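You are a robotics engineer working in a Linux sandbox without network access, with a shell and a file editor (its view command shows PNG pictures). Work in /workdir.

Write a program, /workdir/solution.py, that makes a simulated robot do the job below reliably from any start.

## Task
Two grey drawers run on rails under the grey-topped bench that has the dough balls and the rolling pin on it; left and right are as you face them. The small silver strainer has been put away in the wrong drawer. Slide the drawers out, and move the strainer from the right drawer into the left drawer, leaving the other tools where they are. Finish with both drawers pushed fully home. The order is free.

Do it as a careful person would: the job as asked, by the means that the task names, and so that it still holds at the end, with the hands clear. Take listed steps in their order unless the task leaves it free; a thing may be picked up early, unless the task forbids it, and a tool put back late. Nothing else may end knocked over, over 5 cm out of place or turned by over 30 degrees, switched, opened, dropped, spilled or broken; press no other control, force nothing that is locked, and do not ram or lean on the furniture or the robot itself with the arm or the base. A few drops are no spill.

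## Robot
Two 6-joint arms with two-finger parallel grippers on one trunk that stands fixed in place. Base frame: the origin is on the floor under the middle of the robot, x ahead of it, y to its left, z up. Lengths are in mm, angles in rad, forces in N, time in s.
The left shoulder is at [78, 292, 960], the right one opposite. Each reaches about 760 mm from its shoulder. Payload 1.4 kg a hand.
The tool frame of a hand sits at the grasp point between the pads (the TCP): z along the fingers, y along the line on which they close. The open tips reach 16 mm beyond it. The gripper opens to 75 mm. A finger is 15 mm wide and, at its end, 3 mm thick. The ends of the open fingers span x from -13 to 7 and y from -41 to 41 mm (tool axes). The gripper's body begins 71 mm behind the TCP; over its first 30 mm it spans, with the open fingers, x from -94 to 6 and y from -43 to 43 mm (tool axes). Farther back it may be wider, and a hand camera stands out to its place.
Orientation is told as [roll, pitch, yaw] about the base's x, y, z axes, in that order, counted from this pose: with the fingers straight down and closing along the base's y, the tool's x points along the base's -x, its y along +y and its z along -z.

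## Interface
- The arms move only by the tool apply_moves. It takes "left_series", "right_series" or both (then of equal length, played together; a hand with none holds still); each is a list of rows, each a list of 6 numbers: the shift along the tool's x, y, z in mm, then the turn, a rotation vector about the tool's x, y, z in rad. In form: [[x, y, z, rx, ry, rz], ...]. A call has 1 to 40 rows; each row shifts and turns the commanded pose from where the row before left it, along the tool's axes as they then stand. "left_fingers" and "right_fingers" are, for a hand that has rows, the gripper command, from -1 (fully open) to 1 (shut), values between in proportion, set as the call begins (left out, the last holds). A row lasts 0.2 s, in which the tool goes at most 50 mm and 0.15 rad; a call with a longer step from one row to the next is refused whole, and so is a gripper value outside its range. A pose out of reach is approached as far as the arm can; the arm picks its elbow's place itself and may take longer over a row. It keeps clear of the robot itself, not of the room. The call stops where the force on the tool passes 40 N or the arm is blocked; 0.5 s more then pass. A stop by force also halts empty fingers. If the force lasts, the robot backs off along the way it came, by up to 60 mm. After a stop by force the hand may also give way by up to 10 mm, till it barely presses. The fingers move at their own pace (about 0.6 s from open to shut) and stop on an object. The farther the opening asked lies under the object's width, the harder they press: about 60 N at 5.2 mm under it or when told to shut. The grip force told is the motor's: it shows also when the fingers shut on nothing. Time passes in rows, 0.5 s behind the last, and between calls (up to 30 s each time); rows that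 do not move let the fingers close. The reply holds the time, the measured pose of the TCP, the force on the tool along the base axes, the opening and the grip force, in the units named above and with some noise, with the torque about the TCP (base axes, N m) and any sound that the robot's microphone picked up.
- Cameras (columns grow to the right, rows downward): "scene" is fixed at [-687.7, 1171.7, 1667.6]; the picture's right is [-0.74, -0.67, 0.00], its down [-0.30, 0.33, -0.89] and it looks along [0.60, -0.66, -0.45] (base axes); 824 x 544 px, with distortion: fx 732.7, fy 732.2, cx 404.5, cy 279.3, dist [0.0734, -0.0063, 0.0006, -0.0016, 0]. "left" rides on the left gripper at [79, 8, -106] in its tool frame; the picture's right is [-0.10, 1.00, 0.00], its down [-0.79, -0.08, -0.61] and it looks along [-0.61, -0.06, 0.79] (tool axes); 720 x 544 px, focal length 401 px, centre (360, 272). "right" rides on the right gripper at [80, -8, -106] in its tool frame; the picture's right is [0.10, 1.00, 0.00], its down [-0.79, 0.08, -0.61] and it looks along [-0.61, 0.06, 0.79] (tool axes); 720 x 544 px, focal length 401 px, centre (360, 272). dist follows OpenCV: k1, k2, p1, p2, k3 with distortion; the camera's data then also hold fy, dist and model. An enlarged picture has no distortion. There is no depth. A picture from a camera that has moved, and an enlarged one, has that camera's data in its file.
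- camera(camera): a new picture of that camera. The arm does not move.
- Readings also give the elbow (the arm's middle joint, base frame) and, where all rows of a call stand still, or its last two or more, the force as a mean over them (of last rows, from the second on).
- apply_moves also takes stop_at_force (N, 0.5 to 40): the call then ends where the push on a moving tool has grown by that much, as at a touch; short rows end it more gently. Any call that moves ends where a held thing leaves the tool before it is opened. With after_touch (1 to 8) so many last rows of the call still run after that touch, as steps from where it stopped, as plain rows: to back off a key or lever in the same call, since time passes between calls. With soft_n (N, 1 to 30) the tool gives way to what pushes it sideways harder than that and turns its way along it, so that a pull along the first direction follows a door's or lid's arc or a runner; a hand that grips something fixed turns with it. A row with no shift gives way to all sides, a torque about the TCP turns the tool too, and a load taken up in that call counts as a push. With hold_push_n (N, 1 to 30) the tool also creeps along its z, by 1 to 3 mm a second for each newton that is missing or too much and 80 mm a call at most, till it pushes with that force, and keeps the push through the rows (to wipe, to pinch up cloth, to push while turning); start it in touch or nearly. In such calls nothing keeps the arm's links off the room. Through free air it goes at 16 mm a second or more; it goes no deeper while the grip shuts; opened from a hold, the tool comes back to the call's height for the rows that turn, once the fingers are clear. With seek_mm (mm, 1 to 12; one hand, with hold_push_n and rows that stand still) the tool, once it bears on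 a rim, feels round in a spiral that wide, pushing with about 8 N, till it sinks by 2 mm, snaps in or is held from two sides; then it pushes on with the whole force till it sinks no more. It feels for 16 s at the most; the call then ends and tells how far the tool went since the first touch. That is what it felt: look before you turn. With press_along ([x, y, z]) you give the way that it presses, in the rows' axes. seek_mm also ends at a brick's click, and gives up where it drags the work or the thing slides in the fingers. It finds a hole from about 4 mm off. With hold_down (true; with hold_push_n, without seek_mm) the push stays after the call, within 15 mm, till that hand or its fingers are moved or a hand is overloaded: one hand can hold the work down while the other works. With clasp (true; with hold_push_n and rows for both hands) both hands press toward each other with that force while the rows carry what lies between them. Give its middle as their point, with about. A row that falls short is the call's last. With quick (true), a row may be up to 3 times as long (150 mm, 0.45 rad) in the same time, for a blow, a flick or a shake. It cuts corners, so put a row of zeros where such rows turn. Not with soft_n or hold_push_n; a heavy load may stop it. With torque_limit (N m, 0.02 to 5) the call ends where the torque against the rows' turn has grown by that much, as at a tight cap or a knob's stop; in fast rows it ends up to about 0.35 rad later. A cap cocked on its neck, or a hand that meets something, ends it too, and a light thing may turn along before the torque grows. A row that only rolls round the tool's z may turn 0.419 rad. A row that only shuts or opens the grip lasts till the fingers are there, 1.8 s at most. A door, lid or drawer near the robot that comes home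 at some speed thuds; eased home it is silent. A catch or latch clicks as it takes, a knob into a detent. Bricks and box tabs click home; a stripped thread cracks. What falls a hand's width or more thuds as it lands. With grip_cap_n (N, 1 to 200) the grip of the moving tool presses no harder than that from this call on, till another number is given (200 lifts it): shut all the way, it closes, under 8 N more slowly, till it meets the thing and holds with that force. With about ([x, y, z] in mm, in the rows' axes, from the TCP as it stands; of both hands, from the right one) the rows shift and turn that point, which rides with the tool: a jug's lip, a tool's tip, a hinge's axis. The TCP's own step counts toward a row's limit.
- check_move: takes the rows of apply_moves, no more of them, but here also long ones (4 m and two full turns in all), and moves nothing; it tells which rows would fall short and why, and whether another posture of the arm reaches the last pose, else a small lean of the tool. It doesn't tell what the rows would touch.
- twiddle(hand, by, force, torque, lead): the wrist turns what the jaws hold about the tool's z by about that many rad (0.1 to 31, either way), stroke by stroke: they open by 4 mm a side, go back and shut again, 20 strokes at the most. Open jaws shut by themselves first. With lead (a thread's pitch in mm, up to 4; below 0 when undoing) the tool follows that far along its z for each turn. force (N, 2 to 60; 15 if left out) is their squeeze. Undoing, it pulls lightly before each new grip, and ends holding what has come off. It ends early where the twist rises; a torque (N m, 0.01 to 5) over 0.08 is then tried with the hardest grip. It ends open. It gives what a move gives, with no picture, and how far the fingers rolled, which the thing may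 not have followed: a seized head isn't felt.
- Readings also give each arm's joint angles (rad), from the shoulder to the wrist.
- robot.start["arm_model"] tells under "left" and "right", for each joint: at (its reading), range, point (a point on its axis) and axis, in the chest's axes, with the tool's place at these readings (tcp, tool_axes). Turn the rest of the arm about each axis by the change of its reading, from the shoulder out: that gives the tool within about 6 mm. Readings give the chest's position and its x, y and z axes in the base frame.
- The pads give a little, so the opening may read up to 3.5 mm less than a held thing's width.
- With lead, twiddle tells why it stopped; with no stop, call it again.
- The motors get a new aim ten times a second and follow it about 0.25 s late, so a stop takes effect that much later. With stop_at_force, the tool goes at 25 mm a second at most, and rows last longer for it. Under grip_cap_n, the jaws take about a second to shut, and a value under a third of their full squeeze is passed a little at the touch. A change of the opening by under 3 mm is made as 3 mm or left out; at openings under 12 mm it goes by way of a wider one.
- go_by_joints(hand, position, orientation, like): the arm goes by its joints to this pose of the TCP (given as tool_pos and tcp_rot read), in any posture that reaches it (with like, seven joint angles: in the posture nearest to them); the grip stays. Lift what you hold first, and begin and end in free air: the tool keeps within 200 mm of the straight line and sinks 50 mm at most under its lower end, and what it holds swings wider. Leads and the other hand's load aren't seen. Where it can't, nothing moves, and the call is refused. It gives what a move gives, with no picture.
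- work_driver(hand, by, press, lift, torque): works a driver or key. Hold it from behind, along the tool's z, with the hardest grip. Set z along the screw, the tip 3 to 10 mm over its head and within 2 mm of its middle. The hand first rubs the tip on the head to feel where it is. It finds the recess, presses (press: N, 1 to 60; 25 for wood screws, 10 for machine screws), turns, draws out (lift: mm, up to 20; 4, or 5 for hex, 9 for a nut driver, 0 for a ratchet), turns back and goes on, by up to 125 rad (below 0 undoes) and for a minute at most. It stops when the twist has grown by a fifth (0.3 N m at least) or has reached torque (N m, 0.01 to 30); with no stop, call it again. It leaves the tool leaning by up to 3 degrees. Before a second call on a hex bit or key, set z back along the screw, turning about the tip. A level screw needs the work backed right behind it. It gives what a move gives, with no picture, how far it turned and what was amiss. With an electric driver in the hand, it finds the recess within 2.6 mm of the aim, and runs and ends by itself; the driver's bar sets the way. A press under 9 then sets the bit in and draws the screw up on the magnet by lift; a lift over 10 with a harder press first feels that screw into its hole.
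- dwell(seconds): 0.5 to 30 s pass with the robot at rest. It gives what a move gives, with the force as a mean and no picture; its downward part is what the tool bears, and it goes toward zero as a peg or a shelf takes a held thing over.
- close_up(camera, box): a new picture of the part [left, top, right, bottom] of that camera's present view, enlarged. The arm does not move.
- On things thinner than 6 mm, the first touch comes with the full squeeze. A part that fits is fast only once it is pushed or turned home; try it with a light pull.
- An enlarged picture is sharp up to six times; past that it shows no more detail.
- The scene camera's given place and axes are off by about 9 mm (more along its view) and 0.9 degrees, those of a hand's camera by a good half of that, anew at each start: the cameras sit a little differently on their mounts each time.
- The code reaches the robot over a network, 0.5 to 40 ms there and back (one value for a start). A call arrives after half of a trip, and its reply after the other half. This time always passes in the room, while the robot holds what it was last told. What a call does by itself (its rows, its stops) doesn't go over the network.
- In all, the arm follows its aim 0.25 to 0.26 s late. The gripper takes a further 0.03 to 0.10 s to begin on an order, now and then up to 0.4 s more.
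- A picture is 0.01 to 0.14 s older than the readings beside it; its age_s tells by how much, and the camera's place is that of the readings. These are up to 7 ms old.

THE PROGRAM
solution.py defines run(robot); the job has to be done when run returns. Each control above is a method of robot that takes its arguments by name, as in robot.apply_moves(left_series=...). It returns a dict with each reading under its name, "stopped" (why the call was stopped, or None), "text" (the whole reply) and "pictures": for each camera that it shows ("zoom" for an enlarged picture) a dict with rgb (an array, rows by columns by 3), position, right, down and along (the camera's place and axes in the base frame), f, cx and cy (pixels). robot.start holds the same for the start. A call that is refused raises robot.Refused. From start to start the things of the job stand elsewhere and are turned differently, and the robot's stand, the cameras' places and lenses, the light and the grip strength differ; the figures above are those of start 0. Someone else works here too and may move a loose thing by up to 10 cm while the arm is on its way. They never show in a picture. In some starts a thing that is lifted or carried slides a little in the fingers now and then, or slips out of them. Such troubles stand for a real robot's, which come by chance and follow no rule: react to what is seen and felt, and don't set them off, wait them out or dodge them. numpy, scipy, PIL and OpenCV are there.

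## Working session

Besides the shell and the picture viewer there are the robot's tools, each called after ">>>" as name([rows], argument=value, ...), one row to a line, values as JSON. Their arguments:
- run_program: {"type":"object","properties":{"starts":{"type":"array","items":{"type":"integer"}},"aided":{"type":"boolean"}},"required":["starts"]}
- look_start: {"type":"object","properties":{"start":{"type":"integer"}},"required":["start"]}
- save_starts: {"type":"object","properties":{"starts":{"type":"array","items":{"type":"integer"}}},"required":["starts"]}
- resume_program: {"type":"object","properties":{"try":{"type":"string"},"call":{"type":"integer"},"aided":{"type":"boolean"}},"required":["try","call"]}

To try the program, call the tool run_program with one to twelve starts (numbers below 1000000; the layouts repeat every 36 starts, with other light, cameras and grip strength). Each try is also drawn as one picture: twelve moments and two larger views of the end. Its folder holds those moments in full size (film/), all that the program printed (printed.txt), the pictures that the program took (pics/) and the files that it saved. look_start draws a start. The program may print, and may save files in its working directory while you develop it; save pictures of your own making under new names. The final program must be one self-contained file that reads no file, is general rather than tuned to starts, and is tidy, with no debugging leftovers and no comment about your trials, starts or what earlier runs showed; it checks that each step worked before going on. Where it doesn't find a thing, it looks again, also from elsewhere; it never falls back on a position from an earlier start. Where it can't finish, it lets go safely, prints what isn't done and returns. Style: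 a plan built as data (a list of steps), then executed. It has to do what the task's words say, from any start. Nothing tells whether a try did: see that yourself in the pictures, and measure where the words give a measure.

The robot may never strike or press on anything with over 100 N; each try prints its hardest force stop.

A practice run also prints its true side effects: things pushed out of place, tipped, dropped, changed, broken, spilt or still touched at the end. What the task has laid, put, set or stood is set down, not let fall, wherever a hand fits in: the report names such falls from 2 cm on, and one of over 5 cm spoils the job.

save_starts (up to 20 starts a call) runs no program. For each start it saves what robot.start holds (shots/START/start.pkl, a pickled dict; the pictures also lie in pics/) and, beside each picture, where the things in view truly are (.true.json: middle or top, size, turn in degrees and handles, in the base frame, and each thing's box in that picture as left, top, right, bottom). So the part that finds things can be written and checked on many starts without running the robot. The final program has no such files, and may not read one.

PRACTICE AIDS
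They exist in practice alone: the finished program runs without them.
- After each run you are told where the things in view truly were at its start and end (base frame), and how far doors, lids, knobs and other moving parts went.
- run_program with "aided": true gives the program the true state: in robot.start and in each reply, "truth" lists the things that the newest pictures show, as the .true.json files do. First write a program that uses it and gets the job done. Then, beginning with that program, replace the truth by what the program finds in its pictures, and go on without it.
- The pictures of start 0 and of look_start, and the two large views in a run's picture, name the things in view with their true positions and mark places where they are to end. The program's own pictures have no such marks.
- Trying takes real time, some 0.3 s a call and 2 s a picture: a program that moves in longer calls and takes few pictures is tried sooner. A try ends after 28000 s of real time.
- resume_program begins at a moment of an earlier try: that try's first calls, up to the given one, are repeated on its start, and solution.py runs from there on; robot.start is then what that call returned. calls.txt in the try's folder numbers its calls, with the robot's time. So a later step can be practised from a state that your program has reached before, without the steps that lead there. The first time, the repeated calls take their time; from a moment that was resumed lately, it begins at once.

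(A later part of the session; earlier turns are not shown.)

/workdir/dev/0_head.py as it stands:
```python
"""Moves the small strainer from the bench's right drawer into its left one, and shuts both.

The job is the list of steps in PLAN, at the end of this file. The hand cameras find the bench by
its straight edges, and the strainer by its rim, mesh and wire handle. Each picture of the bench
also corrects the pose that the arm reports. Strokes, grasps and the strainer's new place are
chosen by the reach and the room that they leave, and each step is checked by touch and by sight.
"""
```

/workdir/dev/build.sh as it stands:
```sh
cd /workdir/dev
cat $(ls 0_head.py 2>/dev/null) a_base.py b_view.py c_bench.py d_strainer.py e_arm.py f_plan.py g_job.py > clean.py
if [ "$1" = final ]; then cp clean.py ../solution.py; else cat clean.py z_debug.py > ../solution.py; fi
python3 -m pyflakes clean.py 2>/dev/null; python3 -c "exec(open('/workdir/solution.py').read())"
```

```bash
cd /workdir/dev; cat e_arm.py f_plan.py
```

```text
# ---------------------------------------------------------------------------------------------
# The arms
# ---------------------------------------------------------------------------------------------

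OPEN = 75.0


class Trouble(Exception):
    """A step went otherwise than planned."""


class Arm:
    """Moves one hand, and keeps track of how its readings relate to the bench.

    The hand's orientation is read some degrees wrong and its place a few mm, so the two are
    related to the bench separately, and anew with every picture.
    """

    def __init__(self, robot, hand):
        self.robot, self.hand, self.reply, self.aim = robot, hand, robot.start, None
        self.bench, self.bench_turn, self.offset = np.eye(4), np.eye(3), np.zeros(3)
        self.mount_error = np.zeros(3)
        self.offsets = [self.offset]  # all that the pictures of the bench have shown so far
        self.mishaps = []  # the poses in which something went wrong

    def read(self, name):
        return self.reply[f"{self.hand}_{name}"]

    @property
    def reading(self):
        rotation = Rotation.from_euler("xyz", self.read("tcp_rot")).as_matrix()
        return pose(rotation @ FINGERS_DOWN, self.read("tool_pos"))

    def as_read(self, poses):
        """What the readings say when the tool is in these poses of the bench frame."""
        positions = poses[..., :3, 3] @ self.bench[:3, :3].T + self.bench[:3, 3] + self.offset
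        return poses_of(self.bench_turn @ poses[..., :3, :3], positions)

    def as_true(self, reading):
        position = (reading[:3, 3] - self.offset - self.bench[:3, 3]) @ self.bench[:3, :3]
        return pose(self.bench_turn.T @ reading[:3, :3], position)

    @property
    def pose(self):
        return self.as_true(self.reading)

    def learn(self, reading, true):
        self.bench_turn = reading[:3, :3] @ true[:3, :3].T
        self.offset = reading[:3, 3] - (self.bench @ true)[:3, 3]

    def take_view(self):
        picture = self.robot.camera(camera=self.hand)["pictures"][self.hand]
        return view_of(picture, self.reading, self.read("opening"), self.mount_error)

    def take_aim(self):
        """Makes the present pose the commanded one: the arm is eased, and rows count from here."""
        self.aim = self.reading
        with suppress(self.robot.Refused):
            self.reply = self.robot.go_by_joints(
                hand=self.hand, position=self.read("tool_pos"), orientation=self.read("tcp_rot"),
                like=self.read("joint angles"))

    def command(self, aims):
        """Commands these poses in turn, as far as they are in reach. True if all are."""
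        for first in range(0, len(aims), 40):
            chunk = np.array([self.aim, *aims[first:first + 40]])
            steps = np.linalg.inv(chunk[:-1]) @ chunk[1:]
            rows = np.c_[steps[:, :3, 3], turn_vector(steps[:, :3, :3])].tolist()
            verdict = self.robot.check_move(**{f"{self.hand}_series": rows})["text"]
            short = re.search(r"fall short: rows? (\d+)", verdict)
            rows = rows[:int(short[1]) - 1] if short else rows
            if rows:
                self.run_rows(rows, chunk[len(rows)])
            if short:
                return False
        return True

    def run_rows(self, rows, aim, **options):
        self.reply = self.robot.apply_moves(**{f"{self.hand}_series": rows}, **options)
        self.aim = aim
        why = "it leant on something" if "leant on" in self.reply["text"] else self.reply["stopped"]
        if why:
            self.take_aim()
            raise Trouble(f"the {self.hand} arm was stopped: {why}")

    def set_fingers(self, opening, **options):
        """Returns the opening at which the fingers come to rest."""
        options[f"{self.hand}_fingers"] = 1 - 2 * opening / OPEN
        self.run_rows([[0] * 6] * 4, self.aim, **options)
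        return self.read("opening")

    def go_as_read(self, readings, step=STRIDE):
        if not self.command(through([self.aim, *readings], step)):
            raise Trouble(f"the {self.hand} arm can't reach")

    def go(self, path, step=STRIDE):
        """Moves through poses of the bench frame, by at most step in each row."""
        self.go_as_read(self.as_read(np.array(path)), step)

    def follow(self, path, step=12.0):
        """Moves through poses of the bench frame step by step, leading the aim by as much as the
        soft joints lag."""
        start = pose(self.aim[:3, :3], self.reading[:3, 3])
        lead = self.aim[:3, 3] - start[:3, 3]
        for wanted in through([start, *self.as_read(np.array(path))], step)[1:]:
            if not self.command(between(self.aim, shifted(wanted, lead), step / 2)):
                self.go_as_read([wanted], step / 2)
            lead = np.clip(lead + 0.6 * (wanted[:3, 3] - self.reading[:3, 3]), -20, 20)

    def drag(self, way, distance, to_stop):
        """Drags what the hand holds along a way of the bench frame; if there is a stop at that
        distance, slowly up to it. Tells whether the thing came to a stop."""
        way, start = self.bench[:3, :3] @ way, self.reading[:3, 3]
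        gone, stalls, stopped = 0.0, 0, False
        while gone < distance + (25 if to_stop else -3) and not stopped:
            rest = distance - gone
            stroke, step = (rest - 20, 10) if rest > 30 else (3, 0.5) if to_stop else (rest, 3)
            if not self.command(between(self.aim, shifted(self.aim, stroke * way), step)):
                break
            gain = (self.reading[:3, 3] - start) @ way - gone
            gone += gain
            force = np.linalg.norm(self.read("wrist_force"))
            taut = gone > 15 or force > 27 or (self.aim - self.reading)[:3, 3] @ way > 45
            stalls = stalls + 1 if taut and gain < 0.4 * stroke else 0
            stopped = stalls >= (2 if not to_stop else 1 if force > 29 else 3)
        self.take_aim()
        return stopped

# ---------------------------------------------------------------------------------------------
# Planning. A pose's risk is near zero where there is reach and room to spare, and about one
# where either runs out.
# ---------------------------------------------------------------------------------------------

PLATFORM = np.array([(-80, -430, 800), (160, 430, 865)])
PARKED_LEFT_ARM = np.array([(0, 330, 980), (340, 520, 1300)])


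def gripper_spheres(opening):
    """The gripper, its camera and the wrist's last motor as spheres in the tool frame."""
    finger = np.array([(0, 1.5, 13, 3), (-4, 4, -2, 6), (-24, 4, -10, 6), (-2, 7, -22, 9),
                       (-45, 6, -30, 8), (-5, 11, -48, 13), (-45, 11, -52, 13), (-88, 10, -54, 12)])
    finger[:, 1] += opening / 2
    body = [(x, y, -76, 19) for x in (-8, -44, -80) for y in (-32, 32)]
    wrist = [(-44, 0, z, 36) for z in (-105, -135, -165)]
    camera = [(87, 0, -126, 24), (30, 0, -126, 14)]
    return np.r_[finger, finger * (1, -1, 1, 1), body, wrist, camera]


def arm_shape(hand, readings):
    """For tool poses in the base frame: the least margin of any joint to its limit (rad, or
    100 mm of stretch), and the centres and radii of spheres round the wrist and forearm."""
    tool_x, tool_z = readings[..., :3, 0], readings[..., :3, 2]
    wrist = readings[..., :3, 3] - 166.2 * tool_z - 44.4 * tool_x
    base = np.array([60.0, 300 * SIDE[hand], 960])
    out = unit((wrist - base) * (1, 1, 0))
    pitch = np.arctan2((tool_z * out).sum(-1), tool_z[..., 2]) % (2 * np.pi)
    sine, cosine = np.sin(pitch)[..., None], np.cos(pitch)[..., None]
    wrist_axis, forearm_end = sine * EZ - cosine * out, wrist - 74 * (sine * out + cosine * EZ)
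    upper, lower, shoulder = 264.0, 252.3, base + 20 * out
    line = forearm_end - shoulder
    stretch = np.linalg.norm(line, axis=-1)
    bend = np.arccos(np.clip((stretch ** 2 - upper ** 2 - lower ** 2) / (2 * upper * lower), -1, 1))
    lean = (np.arctan2((line * out).sum(-1), line[..., 2])
            - np.arctan2(lower * np.sin(bend), upper + lower * np.cos(bend)))
    wrist_yaw = np.arcsin(np.clip((tool_z * np.cross(EZ, out)).sum(-1), -1, 1))
    wrist_roll = np.arccos(np.clip(-(tool_x * wrist_axis).sum(-1), -1, 1))
    margin = np.min([(upper + lower - stretch) / 100, 2.81 - bend, lean + 1.2,
                     1.53 - np.abs(pitch - lean - bend - 0.24), 1.3 - np.abs(wrist_yaw),
                     2.05 - wrist_roll], axis=0)
    elbow = shoulder + upper * (np.sin(lean)[..., None] * out + np.cos(lean)[..., None] * EZ)
    centres = np.stack([wrist + 68 * wrist_axis, forearm_end, 0.7 * forearm_end + 0.3 * elbow], -2)
    return margin, centres, np.array([50.0, 48.0, 45.0])


def box_gap(points, boxes):
    gap = np.inf
    for low, high in boxes:
        beyond = np.maximum(low - points, points - high)
        outside = np.linalg.norm(np.maximum(beyond, 0), axis=-1)
        gap = np.minimum(gap, outside + np.minimum(beyond.max(-1), 0))
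    return gap


def risk_of(spare, scale):
    return np.exp(np.minimum(-spare / scale, 5))


def reach_risk(arm, poses):
    return risk_of(arm_shape(arm.hand, arm.as_read(poses))[0] - 0.08, 0.07)


def mishap_risk(arm, poses):
    """Some risk for each earlier mishap in much the same pose."""
    scales = np.c_[np.full((4, 3), 0.5), np.full(4, 70.0)]
    return sum(0.5 * np.exp(-(((poses - mishap) / scales) ** 2).sum((-1, -2)))
               for mishap in arm.mishaps)


def clutter_risk(points, radii, clutter):
    gaps = [(things.gap(points) - radii).min(-1) for things in clutter]
    return 0.7 * risk_of(np.min(gaps, axis=0), 8) if gaps else 0.0


def hand_risk(arm, poses, opening, slides, clutter=()):
    """The risk that the arm can't take each of these poses, or touches something in it."""
    risk = reach_risk(arm, poses)
    near = risk < 10
    readings, spheres = arm.as_read(poses[near]), gripper_spheres(opening)
    _, arm_centres, arm_radii = arm_shape(arm.hand, readings)
    hand = place(poses[near], spheres[:, :3])
    centres = np.concatenate([hand, place(np.linalg.inv(arm.bench), arm_centres)], -2)
    other_arm = np.sort(PARKED_LEFT_ARM * (1, -SIDE[arm.hand], 1), axis=0)
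    gap = np.minimum(box_gap(centres, room_boxes(slides)),
                     box_gap(place(arm.bench, centres), [PLATFORM, other_arm]))
    hand_gap, arm_gap = np.split(gap - np.r_[spheres[:, 3], arm_radii], [len(spheres)], -1)
    risk[near] += (risk_of(hand_gap.min(-1) - 2, 5) + risk_of(arm_gap.min(-1) - 10, 5)
                   + clutter_risk(hand, spheres[:, 3], clutter))
    return risk + mishap_risk(arm, poses)


def strainer_risk(poses, slides, clutter):
    """The risk that the strainer touches anything but a drawer's floor in each of these poses."""
    centres, radii = place(poses, STRAINER_SPHERES[:, :3]), STRAINER_SPHERES[:, 3]
    walls = [box for box in room_boxes(slides) if box[1, 2] > FLOOR_Z]
    gap = (box_gap(centres, walls) - radii).min(-1)
    return risk_of(gap - 4, 6) + clutter_risk(centres, radii, clutter)


def plan_travel(arm, goal, slides):
    """A way for the empty hand from where it is to a pose, the shortest of the safest."""
    start, opening = arm.pose, arm.read("opening")
    home = arm.as_true(home_reading(arm.hand))

    def above(end):
        return [shifted(end, (-back, 0, max(height - end[2, 3], 0)))
                for back, height in grid((0, 50), (0, 870, 950))]

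    routes = [[first, *middle, last, goal]
              for first in above(start) for last in above(goal) for middle in ([], [home])]

    def cost(route):
        poses = np.array(through([start, *route], 20))
        risks = hand_risk(arm, poses, opening, slides)
        wide = hand_risk(arm, shifted(poses, -12 * EZ), opening + 20, slides)
        return risks.max() + 0.02 * np.minimum(wide, 2).sum() + 0.003 * len(poses)
    return min(routes, key=cost)


def home_reading(hand, yaw=0.0, side=250.0):
    return pose(about(EZ, yaw) @ about(EY, -25) @ FINGERS_DOWN, (330, side * SIDE[hand], 980))


def park_reading(hand):
    return pose(FINGERS_DOWN, (270, 430 * SIDE[hand], 1030))


CAMERA_PLACE = (80, 0, -106)  # in the tool frame, roughly
SIGHT_ANGLE = np.radians(24)  # between the fingers and the line of sight that clears them


def plan_view(arm, eye, target, slides):
    """A tool pose in reach whose camera is near the eye and shows the target before the fingers.
    Returns its cost, too."""
    shifts, swings = grid(span(120, 30), span(180, 30), span(60, 30)), span(45, 15)
    sight = unit(target - eye - shifts)[:, None]
    yaws = np.arctan2(sight[..., 1], np.maximum(sight[..., 0], 0.35)) + np.radians(swings)
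    level = turn(yaws.reshape(-1, 1) * EZ).reshape(*yaws.shape, 3, 3)
    upward = unit(np.cross(sight, level[..., 1]))
    tool_z = np.cos(SIGHT_ANGLE) * sight - np.sin(SIGHT_ANGLE) * upward
    tool_y = unit(np.cross(level[..., 0], tool_z))
    rotations = np.stack([np.cross(tool_y, tool_z), tool_y, tool_z], -1)
    poses = poses_of(rotations, (eye + shifts)[:, None] - rotations @ CAMERA_PLACE)
    cost = np.linalg.norm(shifts, axis=-1)[:, None] / 300 + np.abs(swings) / 200
    cost = cost + 4 * hand_risk(arm, poses, OPEN + 30, slides) + (poses[..., 2, 3] < 900)
    best = np.unravel_index(np.argmin(cost), cost.shape)
    return cost[best], poses[best]


BAR_OPENING, BAR_APPROACH = 30.0, 60.0
BAR_GRIPS = grid((90, -90), range(0, 56, 5), range(-40, 41, 10))


def bar_grip(name, slides, grips):
    """The tool's poses on a drawer's handle, for grips given as yaw, tilt and lean in degrees."""
    rotations = Rotation.from_euler("zxy", grips[..., [0, 2, 1]] * (1, 1, -1), degrees=True)
    return poses_of(rotations.as_matrix() @ FINGERS_DOWN, drawer_origin(name, slides) + BAR_Z * EZ)


def stroke_effort(arm, name, grip, pulling):
    """What a stroke costs, its risks apart. A steep hand bends far under a push, and a flat or
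    outward-facing one sees little of the bench."""
    yaw, tilt, lean = grip
    steep = np.interp(tilt, (0, 15, 25), (0.1, 0.05, 0) if pulling else (0.8, 0.2, 0))
    flat = 0.015 * max(tilt - 45, 0)
    outward = 0.3 * (yaw * SIDE[arm.hand] > 0)
    return 0.3 + steep + flat + outward + abs(lean) / 150 + 0.2 * (arm.hand != name)


def plan_stroke(arms, name, goal, slides):
    """The first of the strokes that best slide a drawer toward its goal, as an arm, a grip and
    the slide it reaches; None if no stroke is worth making."""
    pulling, first = goal > 0, max(slides[name], 1.0)
    stations = np.linspace(first, goal, max(int(np.ceil(abs(goal - first) / 10)), 1) + 1)
    # The degrees by which the soft wrist tilts under the drawer's drag.
    give = np.interp(BAR_GRIPS[:, 1], (20, 35), (10, 5) if pulling else (-26, -16))[:, None] * EY
    holding, passing = [], []
    for slide in stations:
        moved = {**slides, name: slide}
        grips, bent = bar_grip(name, moved, BAR_GRIPS), bar_grip(name, moved, BAR_GRIPS + give)
        before = backed(grips, BAR_APPROACH)
        holding.append(np.ravel([hand_risk(arm, bent, 12, {**slides, name: 0}) for arm in arms]))
        passing.append(np.ravel([np.maximum(hand_risk(arm, grips, 22, moved),
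                                            hand_risk(arm, before, BAR_OPENING, moved))
                                 for arm in arms]))
    options = list(itertools.product(arms, BAR_GRIPS))
    efforts = [stroke_effort(arm, name, grip, pulling) for arm, grip in options]
    cost_from = np.abs(goal - stations) / 50 + (0 if pulling else 20) * (stations > 0)
    for start in reversed(range(len(stations) - 1)):
        risks = np.maximum(np.maximum.accumulate(holding[start:]), passing[start:])
        costs = (np.maximum(risks, passing[start]) + efforts + cost_from[start:, None])[1:]
        worthwhile = costs.min() < cost_from[start]
        cost_from[start] = min(costs.min(), cost_from[start])
    end, option = np.unravel_index(np.argmin(costs), costs.shape)
    return (*options[option], stations[end + 1]) if worthwhile else None


@dataclass
class Grasp:
    """The tool's pose in the strainer's frame, and how much this grasp is shunned."""
    tool: np.ndarray
    cost: float
    width: float  # of what the fingers shut on
    play: float  # degrees by which the strainer may spin between them
    sink: float = 0.0  # how much deeper the hand goes if the drawer's floor lets it

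    def holds(self, opening):
        return max(self.width - 25, 1) < opening < self.width + 12

    @property
    def opening(self):
        return min(self.width + 23, OPEN)

    @property
    def release(self):
        return min(self.width + 12, OPEN)


def tilted(yaw, tilt):
    return about(EZ, yaw) @ about(EY, -tilt) @ FINGERS_DOWN


def upright_grasps():
    """Pinches across the handle's wires, and pinches on the rim."""
    for x, yaw, tilt, lean in grid((-56, -74), (0, 180), range(-10, 56, 5), span(24, 8)):
        tool = backed(pose(about(EX, lean) @ tilted(yaw, tilt), (x, 0, 0)), 7)
        cost = abs(tilt - 15) / 500 + (lean / 35) ** 2 + 0.1 * (x < -60)
        yield Grasp(tool, cost, width=14, play=4, sink=6)
    angles = [angle * side for angle in range(50, 131, 20) for side in (1, -1)]
    for angle, yaw, tilt, lean in grid(angles, (90, -90), range(-15, 51, 13), (0, 12)):
        tool = backed(pose(about(EY, lean) @ tilted(yaw, tilt), (33, 0, 0)), 4)
        yield Grasp(pose(about(EZ, angle)) @ tool, 1.3 + abs(tilt - 10) / 300, width=4, play=15)


def face_down_grasps():
    """Grips round the dome, and pinches across the wires with the fingertips on the floor."""
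    for yaw, back, tilt in grid(span(60, 15), (0, 180), range(-10, 41, 10)):
        tool = backed(pose(tilted(yaw + back, tilt), (0, 0, 10)), 16)
        yield Grasp(OVERTURN @ tool, abs(tilt) / 100, width=62, play=10, sink=8)
    for x, yaw, tilt in grid((-56, -74), (0, 180), range(-10, 31, 5)):
        tool = backed(pose(tilted(yaw, tilt), (x, 0, 8)), 16)
        yield Grasp(OVERTURN @ tool, abs(tilt) / 50, width=14, play=4, sink=16)


CARRY_LIFT = 112.0
REGRASP_COST = 1.0


@dataclass
class Transfer:
    """How an arm takes the strainer elsewhere. Both ways lead from a drawer's floor upward."""
    cost: float
    arm: Arm
    grasp: Grasp
    way_out: list
    carry: list
    way_in: list

    @property
    def landing(self):
        return self.way_in[0] @ np.linalg.inv(self.grasp.tool)


def plan_way_up(arm, grasp, opening, strainer, slides, clutter):
    """The safest way to lift the strainer clear of its drawer, from under the bench if need be."""
    low, lift = strainer @ grasp.tool, CARRY_LIFT - min(max(hover(strainer).min(), 0), 50)
    ways = [[low, shifted(low, rise * EZ), shifted(low, (-back, 0, min(rise + 25, lift))),
             shifted(low, (-back, 0, lift))] for rise in (45, 15) for back in (0, 25, 50, 85, 130)]

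    def risk(way):
        poses = np.array(through(way, 14))
        held = strainer_risk(poses[2:] @ np.linalg.inv(grasp.tool), slides, clutter)
        detour = (way[0] - way[2])[:3, 3].sum() / 4000
        return hand_risk(arm, poses, opening, slides, clutter).max() + held.max() / 2 + detour
    return min(((risk(way), way) for way in ways), key=lambda option: option[0])


def plan_carry(arm, grasp, start, end, slides):
    """The safer of the two ways to turn the hand while it crosses from one drawer to the other."""
    yaw = turn_vector(end[:3, :3] @ start[:3, :3].T)[2]
    middle = (start[:3, 3] + end[:3, 3]) / 2
    ways = [[pose(turn(angle / 2 * EZ) @ start[:3, :3], middle - back * EX), end]
            for angle in (yaw, yaw - 2 * np.pi * np.sign(yaw)) for back in (0, 60)]

    def risk(way):
        poses = np.array(through([start, *way], 25))
        held = strainer_risk(poses @ np.linalg.inv(grasp.tool), slides, ())
        return hand_risk(arm, poses, grasp.width, slides).max() + held.max() + len(poses) / 1000
    return min(((risk(way), way) for way in ways), key=lambda option: option[0])


def resting_places(floor, rest, slides, clutter):
    """Diverse poses in which the strainer would lie on this floor with room round it."""
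    yaws = turn(np.radians(np.arange(0, 360, 10))[:, None] * EZ)
    poses = (poses_of(yaws[None], floor[:, None]) @ rest).reshape(-1, 4, 4)
    ends = place(poses, np.array([(-141.0, 0, 0)]))[:, 0]
    aside = np.abs(ends[:, 1] - (floor[:, 1].max() + floor[:, 1].min()) / 2)
    poses = poses[(aside < INSIDE_HALF) & (ends[:, 0] > floor[:, 0].min() - 30)]
    bowl_risks = clutter_risk(poses[:, None, :3, 3] - 10 * EZ, 24, clutter)
    poses = poses[np.argsort(bowl_risks)[:len(poses) // 2]]
    order = np.argsort(strainer_risk(poses, slides, clutter))
    kinds = np.c_[poses[order, :2, 3] // 24, poses[order, :2, 0].round(2)]
    return poses[order[np.sort(np.unique(kinds, axis=0, return_index=True)[1])[:700]]]


class Landings:
    """The poses in which the strainer, level or a little tilted, touches down in some resting
    places. Each place may carry a cost for what is still to be done from there."""

    def __init__(self, rests, onward, slides, clutter):
        self.rests, self.slides, self.clutter = rests, slides, clutter
        tilts = grid(span(20, 10), (0, 10), (0,))
        poses = rests[:, None] @ poses_of(turn(np.radians(tilts)), np.zeros(3))
        self.poses = shifted(poses, -hover(poses).min(-1)[..., None] * EZ)
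        self.costs = np.reshape(onward, (-1, 1)) + (tilts ** 2).sum(-1) / 2500
        self.costs_with = cache(self.costs_with)

    def costs_with(self, play):
        """The cost of each pose if the strainer may have spun by so many degrees."""
        spun = [poses_of(about(EZ, spin) @ self.rests[:, :3, :3], self.rests[:, :3, 3])
                for spin in (-play, 0, play)]
        risks = [np.minimum(strainer_risk(poses, self.slides, self.clutter), 4) for poses in spun]
        return self.costs + np.average(risks, 0, (1, 2, 1))[:, None]

    def best(self, arm, grasp):
        """The two best poses for this grasp, each after its own cost and the hand's risk in it."""
        costs, tools = self.costs_with(grasp.play), self.poses @ grasp.tool
        rough = costs + reach_risk(arm, tools) + risk_of(0.45 - np.abs(tools[..., 2, 1]), 0.02)
        spots = np.argsort(rough.min(1))[:250]
        near = spots, rough[spots].argmin(1)
        risks = hand_risk(arm, tools[near], grasp.release, self.slides, self.clutter)
        order = np.argsort(costs[near] + risks)[:2]
        return list(zip(costs[near][order], risks[order], self.poses[near][order]))


def plan_transfer(arms, strainer, grasps, landings):
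    """The arm, grasp and landing that take the strainer there with the least risk."""
    room = landings.slides, landings.clutter
    tools = strainer @ np.array([grasp.tool for grasp in grasps])
    openings = np.array([grasp.opening for grasp in grasps])
    options = []
    for arm in arms:
        picks = np.array([grasp.cost for grasp in grasps])
        for opening in set(openings):
            picks[openings == opening] += hand_risk(arm, tools[openings == opening], opening, *room)
        for index in np.argsort(picks)[:min(260, (picks < picks.min() + 2.5).sum())]:
            options += [(picks[index] + cost + risk, arm, grasps[index], cost, landing)
                        for cost, risk, landing in landings.best(arm, grasps[index])]
    transfers = []
    for _, arm, grasp, cost, landing in sorted(options, key=lambda option: option[0])[:40]:
        out_risk, way_out = plan_way_up(arm, grasp, grasp.opening, strainer, *room)
        in_risk, way_in = plan_way_up(arm, grasp, grasp.release, landing, *room)
        carry_risk, carry = plan_carry(arm, grasp, way_out[-1], way_in[-1], landings.slides)
        cost += grasp.cost + out_risk + in_risk + carry_risk / 2
        transfers.append(Transfer(cost, arm, grasp, way_out, carry, way_in))
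    return min(transfers, key=lambda transfer: transfer.cost)


def plan_next_transfer(arms, strainer, slides, clutter, may_halt):
    """The transfer into the left drawer or, if that is safer, to a place in the right drawer from
    which the strainer can be taken with a better grasp."""
    upright = strainer[2, 2] > 0
    grasps = list(upright_grasps() if upright else face_down_grasps())
    rest = AT_REST if upright else FACE_DOWN
    left, right = [resting_places(things.floor_seen, rest, slides, clutter) for things in clutter]
    goals = Landings(left, 0.0, slides, clutter)
    direct = plan_transfer(arms, strainer, grasps, goals)
    if not may_halt or direct.cost < 2 * REGRASP_COST:
        return direct
    onward = [grasp.cost + hand_risk(arm, right @ grasp.tool, grasp.opening, slides, clutter)
              + sum(goals.best(arm, grasp)[0][:2])
              for arm in arms for grasp in grasps[::3] if grasp.cost < 0.5]
    halts = Landings(right, np.min(onward, 0) + REGRASP_COST, slides, clutter)
    halting = plan_transfer(arms, strainer, grasps, halts)
    return halting if halting.cost < direct.cost else direct
```

```bash
cd /workdir/dev; cat c_bench.py d_strainer.py z_debug.py
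```

```text
# ---------------------------------------------------------------------------------------------
# The bench. Its frame lies on the floor midway between the two shut handles, with x into the
# bench and y to the left. A drawer's own frame lies under its handle and slides with it.
# ---------------------------------------------------------------------------------------------

SIDE = {"left": 1, "right": -1}
SHUT = {"left": 0.0, "right": 0.0}
DRAWER_Y, TRAVEL = 180.0, 320.0
BAR_Z, BAR_RADIUS = 749.0, 6.0
FLOOR_Z, RIM_Z, FRONT_TOP_Z = 696.0, 776.0, 798.0
INSIDE_FRONT, INSIDE_BACK, INSIDE_HALF = 53.0, 450.0, 170.0
SHADE_X = 45.0  # behind this the bench's top shades an open drawer

# Straight edges: start, axis, length, and how far to one side of it a round bar's outline lies.
BENCH_EDGES = [((13, -450, 880), 1, 900, 0), ((17, -450, 847), 1, 900, 0),
               ((38, -450, 807), 1, 900, 0)]
DRAWER_EDGES = [((37, -177, FRONT_TOP_Z), 1, 354, 0), ((51, -177, FRONT_TOP_Z), 1, 354, 0),
                ((37, -177, 687.5), 1, 354, 0),
                *[((37, y, 688), 2, 110, 0) for y in (-177, 177)],
                *[((70, y, RIM_Z), 0, 360, 0) for y in (-170.5, 170.5)],
                *[((0, -60, BAR_Z), 1, 120, side * BAR_RADIUS) for side in (-1, 1)],
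                *[((10, y, BAR_Z), 0, 26, side * BAR_RADIUS)
                  for y in (-71, 71) for side in (-1, 1)]]

# Solids, as boxes between two corners.
BENCH_BOXES = [((14, -2000, 847), (900, 2000, 880)), ((38, -2000, 807), (900, 2000, 850)),
               ((70, -2000, 880), (900, 2000, 1010))]
DRAWER_BOXES = [((37, -177, 688), (INSIDE_FRONT, 177, FRONT_TOP_Z)),
                ((INSIDE_FRONT, -170, 688), (INSIDE_BACK, 170, FLOOR_Z)),
                ((INSIDE_BACK - 2, -173, 688), (INSIDE_BACK + 5, 173, RIM_Z)),
                *[((INSIDE_FRONT, y - 3, 688), (INSIDE_BACK, y + 3, RIM_Z)) for y in (-170, 170)]]


def drawer_origin(name, slides):
    return np.array([-slides[name], DRAWER_Y * SIDE[name], 0.0])


def room_boxes(slides):
    drawers = [np.array(DRAWER_BOXES) + drawer_origin(name, slides) for name in SIDE]
    return np.concatenate([BENCH_BOXES, *drawers])


def in_sight(points, eye, slides):
    """Whether no part of the bench hides each point from the eye."""
    boxes = np.delete(room_boxes(slides), 2, axis=0)
    sight = (points - eye)[..., None, :] + 1e-9
    near, far = (boxes[:, 0] + 2.5 - eye) / sight, (boxes[:, 1] - 2.5 - eye) / sight
    enter, leave = np.minimum(near, far).max(-1), np.maximum(near, far).min(-1)
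    return ~((enter < leave) & (enter < 1) & (leave > 0)).any(-1)


def edge_points(eye, slides):
    """Points on the edges in sight, their edge's axis, and their drawer's side or zero."""
    parts = [(BENCH_EDGES, np.zeros(3), 0)]
    parts += [(DRAWER_EDGES, drawer_origin(name, slides), side) for name, side in SIDE.items()]
    rows = []
    for edges, origin, owner in parts:
        for start, axis, length, aside in edges:
            way = np.eye(3)[axis]
            points = origin + start + np.arange(5, length, 10)[:, None] * way
            points += aside * unit(np.cross(way, points - eye))
            rows.append(np.c_[points, np.tile((axis, owner), (len(points), 1))])
    rows = np.concatenate(rows)
    rows = rows[in_sight(rows[:, :3], eye, slides)]
    return rows[:, :3], rows[:, 3].astype(int), rows[:, 4].astype(int)


def line_planes(view):
    """For each line of a picture, the normal of its plane through the camera, and its length."""
    rays = view.rays(view.lines)
    lengths = np.linalg.norm(view.lines[:, 1] - view.lines[:, 0], axis=-1)
    return unit(np.cross(rays[:, 0], rays[:, 1])), lengths


def square_up(view, guess, yaw_reach):
    """The camera's rotation near a guess in which most lines run along the three axes."""
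    normals, lengths = line_planes(view)
    long = np.argsort(-lengths)[:120]
    leans = turn(np.radians(grid(span(9, 1), span(9, 1), (0,))))
    yaws = turn(np.radians(span(yaw_reach, 1))[:, None] * EZ)
    tries = (yaws[:, None] @ leans @ guess).reshape(-1, 3, 3)
    off = np.abs(tries @ normals[long].T).min(1)
    rotation = tries[np.argmax(np.maximum(1 - (off / 0.03) ** 2, 0) @ lengths[long])]
    for width in (0.015, 0.01, 0.006, 0.004, 0.004):
        turned = normals @ rotation.T
        axes = np.eye(3)[np.abs(turned).argmin(1)]
        off = (turned * axes).sum(-1)
        weight = lengths * np.exp(-0.25 * (off / width) ** 2)
        rotation = turn(fit_step(np.cross(turned, axes), off, weight, np.ones(3))) @ rotation
    return rotation


def edge_scorer(view, rotation, blur):
    """A function that tells how well edge points meet the picture's lines from many places."""
    normals, _ = line_planes(view)
    maps = []
    for axis in range(3):
        blank = np.ones(view.grey.shape, np.uint8)
        lines = view.lines[np.abs(normals @ rotation[axis]) < 0.03]
        cv2.polylines(blank, lines.round().astype(np.int32), False, 0)
        distance = np.minimum(cv2.distanceTransform(blank, cv2.DIST_L2, 3), 100)
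        maps.append((np.exp(-0.5 * (distance / blur) ** 2) - 0.45) * view.clear)

    def score(points, axes, eyes):
        pixels = view.pixels(pose(rotation), points - eyes[:, None])
        return sum(sample(maps[axis], pixels[:, axes == axis]).sum(-1) for axis in range(3))
    return score


@dataclass
class Fix:
    """A camera's pose in the bench frame, the drawers' slides, and how well the edges agree."""
    camera: np.ndarray
    slides: dict
    met: dict
    share: float

    @property
    def good(self):
        return self.share > 0.5 and sum(self.met.values()) > 40


def search_edges(view, guess, slides, slide_doubt, reach):
    """The camera's place within reach of its guessed one, and the drawers' slides within their
    doubt, at which the most edges meet lines."""
    score, slides = edge_scorer(view, guess[:3, :3], 2.5), dict(slides)
    eye, shifts = guess[:3, 3], grid(*[span(reach, 2.5)] * 3)
    for _ in range(2):
        gain = score(*edge_points(eye, slides)[:2], guess[:3, 3] + shifts)
        eye = guess[:3, 3] + shifts[np.argmax(gain - 10 * ((shifts / reach) ** 2).sum(-1))]
        for name, side in SIDE.items():
            points, axes, owners = edge_points(eye, slides)
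            more = span(slide_doubt[name], 2)
            own = (owners == side) & (axes != 0)
            gain = score(points[own], axes[own], eye + more[:, None] * EX) - np.abs(more) / 10
            slides[name] += more[np.argmax(gain)]
    return eye, slides


def nearest_lines(view, pixels, headings):
    """How far each pixel lies beside the nearest line with its heading, and that line's normal."""
    starts, lengths = view.lines[:, 0], line_planes(view)[1]
    ways = unit(view.lines[:, 1] - starts)
    normals = ways[:, ::-1] * (1, -1)
    along, off = [((pixels[:, None] - starts) * way).sum(-1) for way in (ways, normals)]
    parallel = np.abs(headings @ normals.T) < 0.03 + 1.5 / lengths
    off = np.where(parallel & (along > -3) & (along < lengths + 3), off, 99)
    nearest = np.abs(off).argmin(1)
    return off[np.arange(len(off)), nearest], normals[nearest]


def fit_edges(view, guess, slides, slide_doubt, reach=10.0):
    """Moves the camera from its guessed pose, and slides the drawers, till the edges fit. The
    unknowns are the camera's place in mm, its turn in mrad, and the two slides."""
    eye, slides = search_edges(view, guess, slides, slide_doubt, reach)
    camera = pose(guess[:3, :3], eye)
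    doubt = np.r_[[0.4 * reach] * 3, [2] * 3, [min(slide_doubt[name], 3) + 0.01 for name in SIDE]]
    for width in (3, 3, 2, 2, 1.5, 1.5):
        points, axes, owners = edge_points(camera[:3, 3], slides)
        pixels = view.pixels(camera, points)
        shown = sample(view.clear, pixels) > 0.5
        points, axes, owners, pixels = points[shown], axes[shown], owners[shown], pixels[shown]
        headings = unit(view.pixels(camera, points + np.eye(3)[axes]) - pixels)
        off, normals = nearest_lines(view, pixels, headings)
        motions = [-axis for axis in np.eye(3)]
        motions += [-np.cross(axis, points - camera[:3, 3]) / 1000 for axis in np.eye(3)]
        motions += [-EX * (owners == side)[:, None] for side in SIDE.values()]
        rates = np.transpose([((view.pixels(camera, points + motion) - pixels) * normals).sum(-1)
                              for motion in motions])
        turned = turn_vector(camera[:3, :3] @ guess[:3, :3].T)
        gone = np.r_[camera[:3, 3] - guess[:3, 3], 1000 * turned, 0, 0]
        step = fit_step(rates, off, np.exp(-0.25 * (off / width) ** 2) / 3, doubt, gone)
        camera = pose(turn(step[3:6] / 1000) @ camera[:3, :3], camera[:3, 3] + step[:3])
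        slides = {name: slides[name] + more for name, more in zip(SIDE, step[6:])}
    close = np.abs(off) < 2
    met = {name: int((close & (owners == side) & (axes != 0)).sum()) for name, side in SIDE.items()}
    return Fix(camera, slides, {**met, "rest": int(close.sum()) - sum(met.values())},
               close.sum() / max(len(close), 1))


def find_bench(view):
    """Searches a picture for the two shut drawers, wherever they are before the camera."""
    read = view.tool @ view.mount
    squared = square_up(view, read[:3, :3], 45)
    found = []
    for quarter in (-90, 0, 90):
        rotation = about(EZ, quarter) @ squared
        if rotation[0, 2] < 0.2:
            continue
        height = view.tool[2, 3] + (rotation @ view.mount[:3, :3].T @ view.mount[:3, 3])[2]
        eyes = grid(np.arange(-750, -140, 8), span(800, 10), (height,))
        points, axes, _ = edge_points(np.array([-350, 0, height]), SHUT)
        score = edge_scorer(view, rotation, 5)(points[::2], axes[::2], eyes)
        found.append(fit_edges(view, pose(rotation, eyes[np.argmax(score)]), SHUT, SHUT))
    return max(found, key=lambda fix: fix.share * (fix.met["left"] + fix.met["right"]))

# ---------------------------------------------------------------------------------------------
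# The strainer. Its frame lies in the middle of the rim, with x away from the handle and z out
# of the bowl.
# ---------------------------------------------------------------------------------------------

RIM_RADIUS = 34.0
AT_REST = pose(about(EY, -13.6), (0, 0, FLOOR_Z + 34.2))
OVERTURN = pose(about(EX, 180))
FACE_DOWN = shifted(OVERTURN, (FLOOR_Z + 1.5) * EZ)


def circle(radius, count, height=0.0):
    angles = np.linspace(0, 2 * np.pi, count + 1)
    return np.c_[radius * np.cos(angles), radius * np.sin(angles), np.full(count + 1, height)]


def wire(corners, count):
    """Samples along a line in the plane of the rim."""
    return samples_along(np.c_[corners, np.zeros(len(corners))], count)


def joined(lines):
    return tuple(np.concatenate(part) for part in zip(*lines))


RIM = samples_along(circle(RIM_RADIUS, 28), 1)
WIRES = joined([*[wire([(-38, 9 * side), (-55, 6 * side)], 3) for side in (1, -1)],
                *[wire([(-55, 6 * side), (-135, 7.3 * side)], 12) for side in (1, -1)],
                wire([(-135, 7.3), (-140, 3), (-140, -3), (-135, -7.3)], 1),
                wire([(37, 7), (44, 6), (46.5, 0), (44, -6), (37, -7)], 1)])
BESIDE_WIRES = joined([wire([(-60, y), (-130, y)], 6) for y in (-13, 0, 13)])
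MESH = np.r_[circle(22, 8)[1:], circle(10, 4)[1:]]

# The strainer's body as spheres: centre and radius.
STRAINER_SPHERES = np.array([(*point, 6) for point in circle(30, 12, -3)[1:]]
                            + [(0, 0, -10, 24), (42, 0, 0, 5)]
                            + [(x, y, 0, 1.5) for x in range(-50, -141, -15) for y in (-6, 6)])


def outline_match(views, poses, outline):
    """How well an outline, given as points and directions, shows in these poses."""
    points, ways = place(poses, outline[0]), outline[1] @ np.swapaxes(poses[..., :3, :3], -1, -2)
    return np.mean([view.line_match(points, ways).mean(-1) for view in views], 0)


def edge_on(views, poses):
    """The share of the views in which the strainer would look like any straight line."""
    sights = [unit(poses[..., :3, 3] - view.camera[:3, 3]) for view in views]
    return np.clip(2 - np.abs((sights * poses[..., :3, 2]).sum(-1)) / 0.2, 0, 1).mean(0)


def mesh_match(views, points):
    return np.mean([sample(view.speckle, view.pixels(view.camera, points)).mean(-1)
                    for view in views], 0)


def strainer_match(views, poses):
    """About one where the pictures show the strainer in this pose, and near zero elsewhere."""
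    beside = np.maximum(outline_match(views, poses, BESIDE_WIRES), 0)
    return (0.4 * outline_match(views, poses, RIM) + 0.25 * mesh_match(views, place(poses, MESH))
            + 0.35 * (outline_match(views, poses, WIRES) - 0.6 * beside))


def hover(poses):
    """How far the strainer's bowl and its handle's end lie above the drawers' floor."""
    upward = np.clip(poses[..., 2, 2], -1, 0)
    bowl = poses[..., 2, 3] - 1.5 - (RIM_RADIUS - 1.5) * np.sqrt(1 - upward ** 2)
    handle = place(poses, grid((-138,), (-6, 6), (0,)))[..., 2].min(-1) - 1.5
    return np.stack([bowl, handle], -1) - FLOOR_Z


def polish(views, guess, cost):
    """The pose near a guess that the pictures show best, less a cost."""
    random = np.random.default_rng(0)
    best, spread = guess, np.diag([3, 3, 3, 0.06, 0.05, 0.02])
    for _ in range(12):
        moves = random.normal(size=(240, 6)) @ spread
        moves[0] = 0
        poses = poses_of(turn(moves[:, 3:]), moves[:, :3])
        order = np.argsort(cost(best @ poses) - strainer_match(views, best @ poses))[:24]
        middle = moves[order].mean(0)
        best = best @ pose(turn(middle[3:]), middle[:3])
        spread = np.linalg.qr(np.r_[(moves[order] - middle) / np.sqrt(24), 0.35 * spread], "r")
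    return best


def find_strainer(views, places):
    """The likeliest pose of the strainer with its rim about one of these places."""
    def unrest(poses):
        heights = hover(poses)
        off_floor = 0.02 * np.log1p((heights / 3) ** 2) + 0.02 * np.maximum(-heights - 2, 0)
        rolled = 0.02 * np.log1p((poses[..., 2, 1] / 0.05) ** 2)
        return off_floor.sum(-1) + rolled + 0.5 * edge_on(views, poses)

    places = places[np.argsort(-mesh_match(views, places[:, None] + MESH))[:2500]]
    leans = np.r_[[np.zeros(3)], circle(0.25, 8)[1:], circle(0.55, 10)[1:], circle(0.9, 14)[1:]]
    rims = poses_of(turn(leans)[None], places[:, None]).reshape(-1, 4, 4)
    scores = (outline_match(views, rims, RIM) * (1 - edge_on(views, rims))
              + 0.6 * mesh_match(views, place(rims, MESH)))
    spins = poses_of(turn(np.radians(np.arange(0, 360, 1.5))[:, None] * EZ), np.zeros(3))
    tips = poses_of(turn(np.radians(span(14, 7))[:, None] * EY), np.zeros(3))
    found = []
    for _ in range(4):
        rim = rims[np.argmax(scores)]
        scores[np.linalg.norm(rims[:, :3, 3] - rim[:3, 3], axis=-1) < 12] = -1
        tries = (rim @ spins[:, None] @ tips).reshape(-1, 4, 4)
        tries = np.r_[tries, tries @ OVERTURN]
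        guess = tries[np.argmax(strainer_match(views, tries) - unrest(tries) / 3)]
        found.append(polish(views, guess, unrest))
    return max(found, key=lambda result: strainer_match(views, result) - unrest(result))


def refind_strainer(view, expected):
    """The likeliest pose of the strainer near the expected one."""
    def surprise(poses):
        squares = (poses - expected) ** 2
        return squares[..., :3, 3].sum(-1) / 8000 + squares[..., :3, :3].sum((-1, -2))

    shifts = grid(span(26, 2), span(26, 2), span(12, 4))
    tries = poses_of(expected[:3, :3], expected[:3, 3] + shifts)
    guess = tries[np.argmax(strainer_match([view], tries) - surprise(tries))]
    return polish([view], guess, surprise)


def certainty(views, strainer, slides):
    """How well those parts of the strainer match that the pictures would show in this pose."""
    shown = 0
    for view, (outline, weight) in itertools.product(views, ((RIM, 0.65), (WIRES, 0.35))):
        points = place(strainer, outline[0])
        clear = sample(view.clear, view.pixels(view.camera, points))
        shown += weight * np.mean(clear * in_sight(points, view.camera[:3, 3], slides))
    return strainer_match(views, strainer) / (0.3 + 0.7 * shown / len(views))


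def strainer_mask(view, strainer):
    """One in the part of a picture that the strainer takes up."""
    mask = np.zeros(view.grey.shape, np.float32)
    for part in (np.r_[circle(41, 16), circle(33, 12, -22), circle(22, 8, -35), [(52, 0, 0)]],
                 grid((-30, -146), (-14, 14), (-3, 3))):
        pixels = view.pixels(view.camera, place(strainer, part))
        cv2.fillConvexPoly(mask, cv2.convexHull(pixels.astype(np.int32)), 1)
    return mask


class Clutter:
    """Tells how far points are from the things that lie in a drawer; inside them, below zero.

    A cell is taken as filled if no picture shows a plain surface there and two pictures show it
    against the drawer's lit floor. The strainer is left out.
    """
    CELL = 4.0

    def __init__(self, views, name, slides, strainer):
        origin = drawer_origin(name, slides)
        axes = [np.arange(INSIDE_FRONT + 16, INSIDE_BACK - 4, self.CELL), span(160, self.CELL),
                FLOOR_Z + np.arange(0, 100, self.CELL)]
        cells = np.stack(np.meshgrid(*axes, indexing="ij"), -1) + origin
        layers = cells[:, :, 2:17]
        seen, bare = np.zeros((2, *layers.shape[:3]), int)
        for view in views:
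            eye, pixels = view.camera[:3, 3], view.pixels(view.camera, layers)
            shown = (sample(view.clear, pixels) > 0.5) & in_sight(layers, eye, slides)
            bare += shown & (sample(view.busy, pixels) < 0.5)
            behind = eye + (layers - eye) * (FLOOR_Z - eye[2]) / (layers[..., 2:] - eye[2])
            shown &= behind[..., 0] < SHADE_X
            shown &= np.abs(behind[..., 1] - origin[1]) < INSIDE_HALF - 14
            seen += shown & (sample(strainer_mask(view, strainer), pixels) < 0.5)
        lumps = label((bare == 0) & (seen >= 2))[0]
        free = np.ones(cells.shape[:3], bool)
        free[:, :, 2:17] = (lumps == 0) | (np.bincount(lumps.ravel())[lumps] < 50)
        free[-1, 0, 0] = False  # so that distances are defined in an empty drawer, too
        self.corner = cells[0, 0, 0]
        self.distance = self.CELL * (distance_transform_edt(free) - distance_transform_edt(~free))
        known = (seen + bare)[::2, ::2, 0] >= 2
        self.floor_seen = layers[::2, ::2, 0][known] * (1, 1, 0)

    def gap(self, points):
        index = np.moveaxis((points - self.corner) / self.CELL, -1, 0)
        return map_coordinates(self.distance, index, order=1, cval=99.0, prefilter=False)


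import pickle, time, traceback
np.set_printoptions(suppress=True, precision=1, linewidth=220)
_LOG=[]; _N=[0]; _JOB=[None]; _LAST={}
def log(*a):
    _LOG.append(' '.join(str(x) for x in a)); open('log.txt','w').write('\n'.join(_LOG)+'\n')
def _wrap(owner,name,after,before=None):
    old=getattr(owner,name) if not isinstance(owner,dict) else owner[name]
    def new(*a,**k):
        t=time.process_time()
        if before: before(*a,**k)
        try: r=old(*a,**k)
        except Trouble as e: log('TROUBLE in',name,e); raise
        after(r,time.process_time()-t,*a,**k); return r
    if isinstance(owner,dict): owner[name]=new
    else: setattr(owner,name,new)
def _rows(r,t,s,rows,aim,**o):
    e=s.reading; extra=[l for l in s.reply['text'].split('\n') if not l.startswith(('left_','right_','chest','head','clock','stops so')) and 'joints allow' not in l and l.strip()]
    log(' ',s.hand[0],s.reply['clock'],len(rows),s.pose[:3,3],'lag',e[:3,3]-s.aim[:3,3],np.degrees(turn_vector(e[:3,:3]@s.aim[:3,:3].T)),'F',np.array(s.read('wrist_force')),'op',s.read('opening'),s.read('grip_force'),*(['EXTRA',extra] if extra else []))
_wrap(Arm,'run_rows',_rows)
_wrap(Arm,'take_aim',lambda r,t,s:_rows(r,t,s,[],None))
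_wrap(Arm,'command',lambda r,t,s,*a,**k: r or log('  SHORT'))
_wrap(Arm,'follow',lambda r,t,s,path,*a,**k: log('  follow miss',s.pose[:3,3]-path[-1][:3,3]))
_wrap(Arm,'drag',lambda r,t,s,*a,**k: log('DRAG',a,k,'stopped',r,s.pose[:3,3]))
def _truth(v):
    tr={x['name']:x for x in v.rec['truth'] or []}
    return [[tr[n+' shaping bench drawer']['now'] for n in SIDE if n+' shaping bench drawer' in tr],*([tr['tea strainer'][k] for k in('centre','yaw','tilt','foot_top_z')] if 'tea strainer' in tr else [])]
def _take(self):
    r=self.robot.camera(camera=self.hand); p=r['pictures'][self.hand]
    v=view_of(p,self.reading,self.read('opening'),self.mount_error); _N[0]+=1; v.n=_N[0]
    v.rec=dict(p,tool=self.reading,opening=self.read('opening'),mount_error=self.mount_error,hand=self.hand,truth=r.get('truth'),clock=self.reply['clock'],bench=self.bench,guess=self.pose)
    if _JOB[0]: v.rec.update(slides0=dict(_JOB[0].slides),doubt0=dict(_JOB[0].doubt),slides=dict(_JOB[0].slides),camera=self.pose@v.mount)
    _LAST['view']=v; _save(v); return v
def _save(v):
    d=dict(v.rec); d['rgb']=cv2.imencode('.png',d['rgb'])[1]; pickle.dump(d,open('w%03d.pkl'%v.n,'wb'))
Arm.take_view=_take
def _look(r,t,j,arm):
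    v=_LAST['view']; fix=_LAST['fix']
    if r: r.n=v.n; v.rec.update(camera=r.camera)
    v.rec.update(slides=dict(j.slides),good=bool(r)); _save(v)
    d=np.linalg.inv(v.rec['guess'])@arm.pose
    log('LOOK',v.n,arm.hand,'good' if r else 'BAD',list(fix.met.values()),'%.2f'%_LAST['near'].share,'%.2f'%fix.share,'corr',arm.pose[:3,3]-v.rec['guess'][:3,3],np.degrees(turn_vector(d[:3,:3])),'off',arm.offset,'slides',np.array(list(j.slides.values())),*_truth(v))
_wrap(Job,'look',_look)
_wrap(Job,'__init__',lambda r,t,j,*a:_JOB.__setitem__(0,j))
G=globals()
_wrap(G,'fit_edges',lambda f,t,*a:_LAST.update(near=_LAST.get('fix'),fix=f))
_wrap(G,'find_bench',lambda f,t,v:log('FIND',v.n,f.met,'%.2f'%f.share))
_wrap(G,'bench_from',lambda b,t,s:b is not None and log('BENCH',b[:3,3],np.degrees(turn_vector(b[:3,:3]))))
_wrap(G,'mount_error',lambda e,t,v:log('MOUNT',e))
_wrap(G,'plan_stroke',lambda r,t,arms,name,goal,sl:log('STROKE',name,goal,r and (r[0].hand,r[1],float(r[2])),'%.1fs'%t))
def _yaw(S): return round(float(np.degrees(np.arctan2(S[1,0],S[0,0]))))
_wrap(G,'find_strainer',lambda r,t,views,*a:log('STRAINER',[v.n for v in views],r[:3,3],_yaw(r),r[2,:3]*57.3,hover(r),'%.2f %.2f'%(strainer_match(views,r),certainty(views,r,_JOB[0].slides)),'%.1fs'%t))
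def _peek(r,t,view,exp):
    v=_LAST['view']; v.rec.update(expected=exp,seen=r); _save(v)
    log('PEEK',v.n,r[:3,3]-exp[:3,3],np.degrees(turn_vector(r[:3,:3]@exp[:3,:3].T)),'%.2f %.2f'%(strainer_match([view],r),certainty([view],r,_JOB[0].slides)),*_truth(v))
_wrap(G,'refind_strainer',_peek)
def _transfer(r,t,arms,strainer,slides,clutter,*a,**k):
    pickle.dump(dict(strainer=strainer,floor=None,slides=dict(slides),clutter=[c.__dict__ for c in clutter],arms=[{k:v for k,v in x.__dict__.items() if k not in('robot','reply')} for x in arms]),open('plan%03d.pkl'%_N[0],'wb'))
    if r is None: return log('TRANSFER none')
    P=r.way_in[0]@np.linalg.inv(r.grasp.tool)
    log('TRANSFER %.2f'%r.cost,r.arm.hand,'width',r.grasp.width,r.grasp.tool[:3,3],'z',r.grasp.tool[:3,2]*10,'out',r.way_out[2][:3,3]-r.way_out[0][:3,3],'to',P[:3,3],_yaw(P),'in',r.way_in[2][:3,3]-r.way_in[0][:3,3],'%.1fs'%t)
_wrap(G,"plan_next_transfer",_transfer)
def _fingers(r,t,s,opening,**o):
    if _DEEP and (o.get('grip_cap_n')==40 or _LAST.get('held')):
        _LAST['held']=opening==0; v=s.take_view(); log('HAND',v.n,r,*_truth(v))
def _before(s,opening,**o):
    if _DEEP and opening>0 and _LAST.get('held'):
        v=s.take_view(); log('HELD',v.n,s.pose[:3,3],*_truth(v))
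_DEEP=True
_wrap(Arm,'set_fingers',_fingers,_before)
_run=run
def run(robot):
    try: _run(robot)
    except Exception: log(traceback.format_exc()); print(traceback.format_exc()[-600:])
    log('END')
_wrap(Job,'sight_strainer',lambda r,t,j,arm,*a:log('  SIGHT',r,arm.pose[:3,3]-_LAST['view'].rec['guess'][:3,3]))
```

```bash
cd /workdir/dev; sh build.sh final; cmp clean.py ../solution.py && echo same; grep -n "truth\|open(\|pickle" ../solution.py; wc -l ../solution.py; df -h /workdir | tail -1
```

```text
same
1483 ../solution.py
/dev/vda        252G  5.8G   76G   8% /
```

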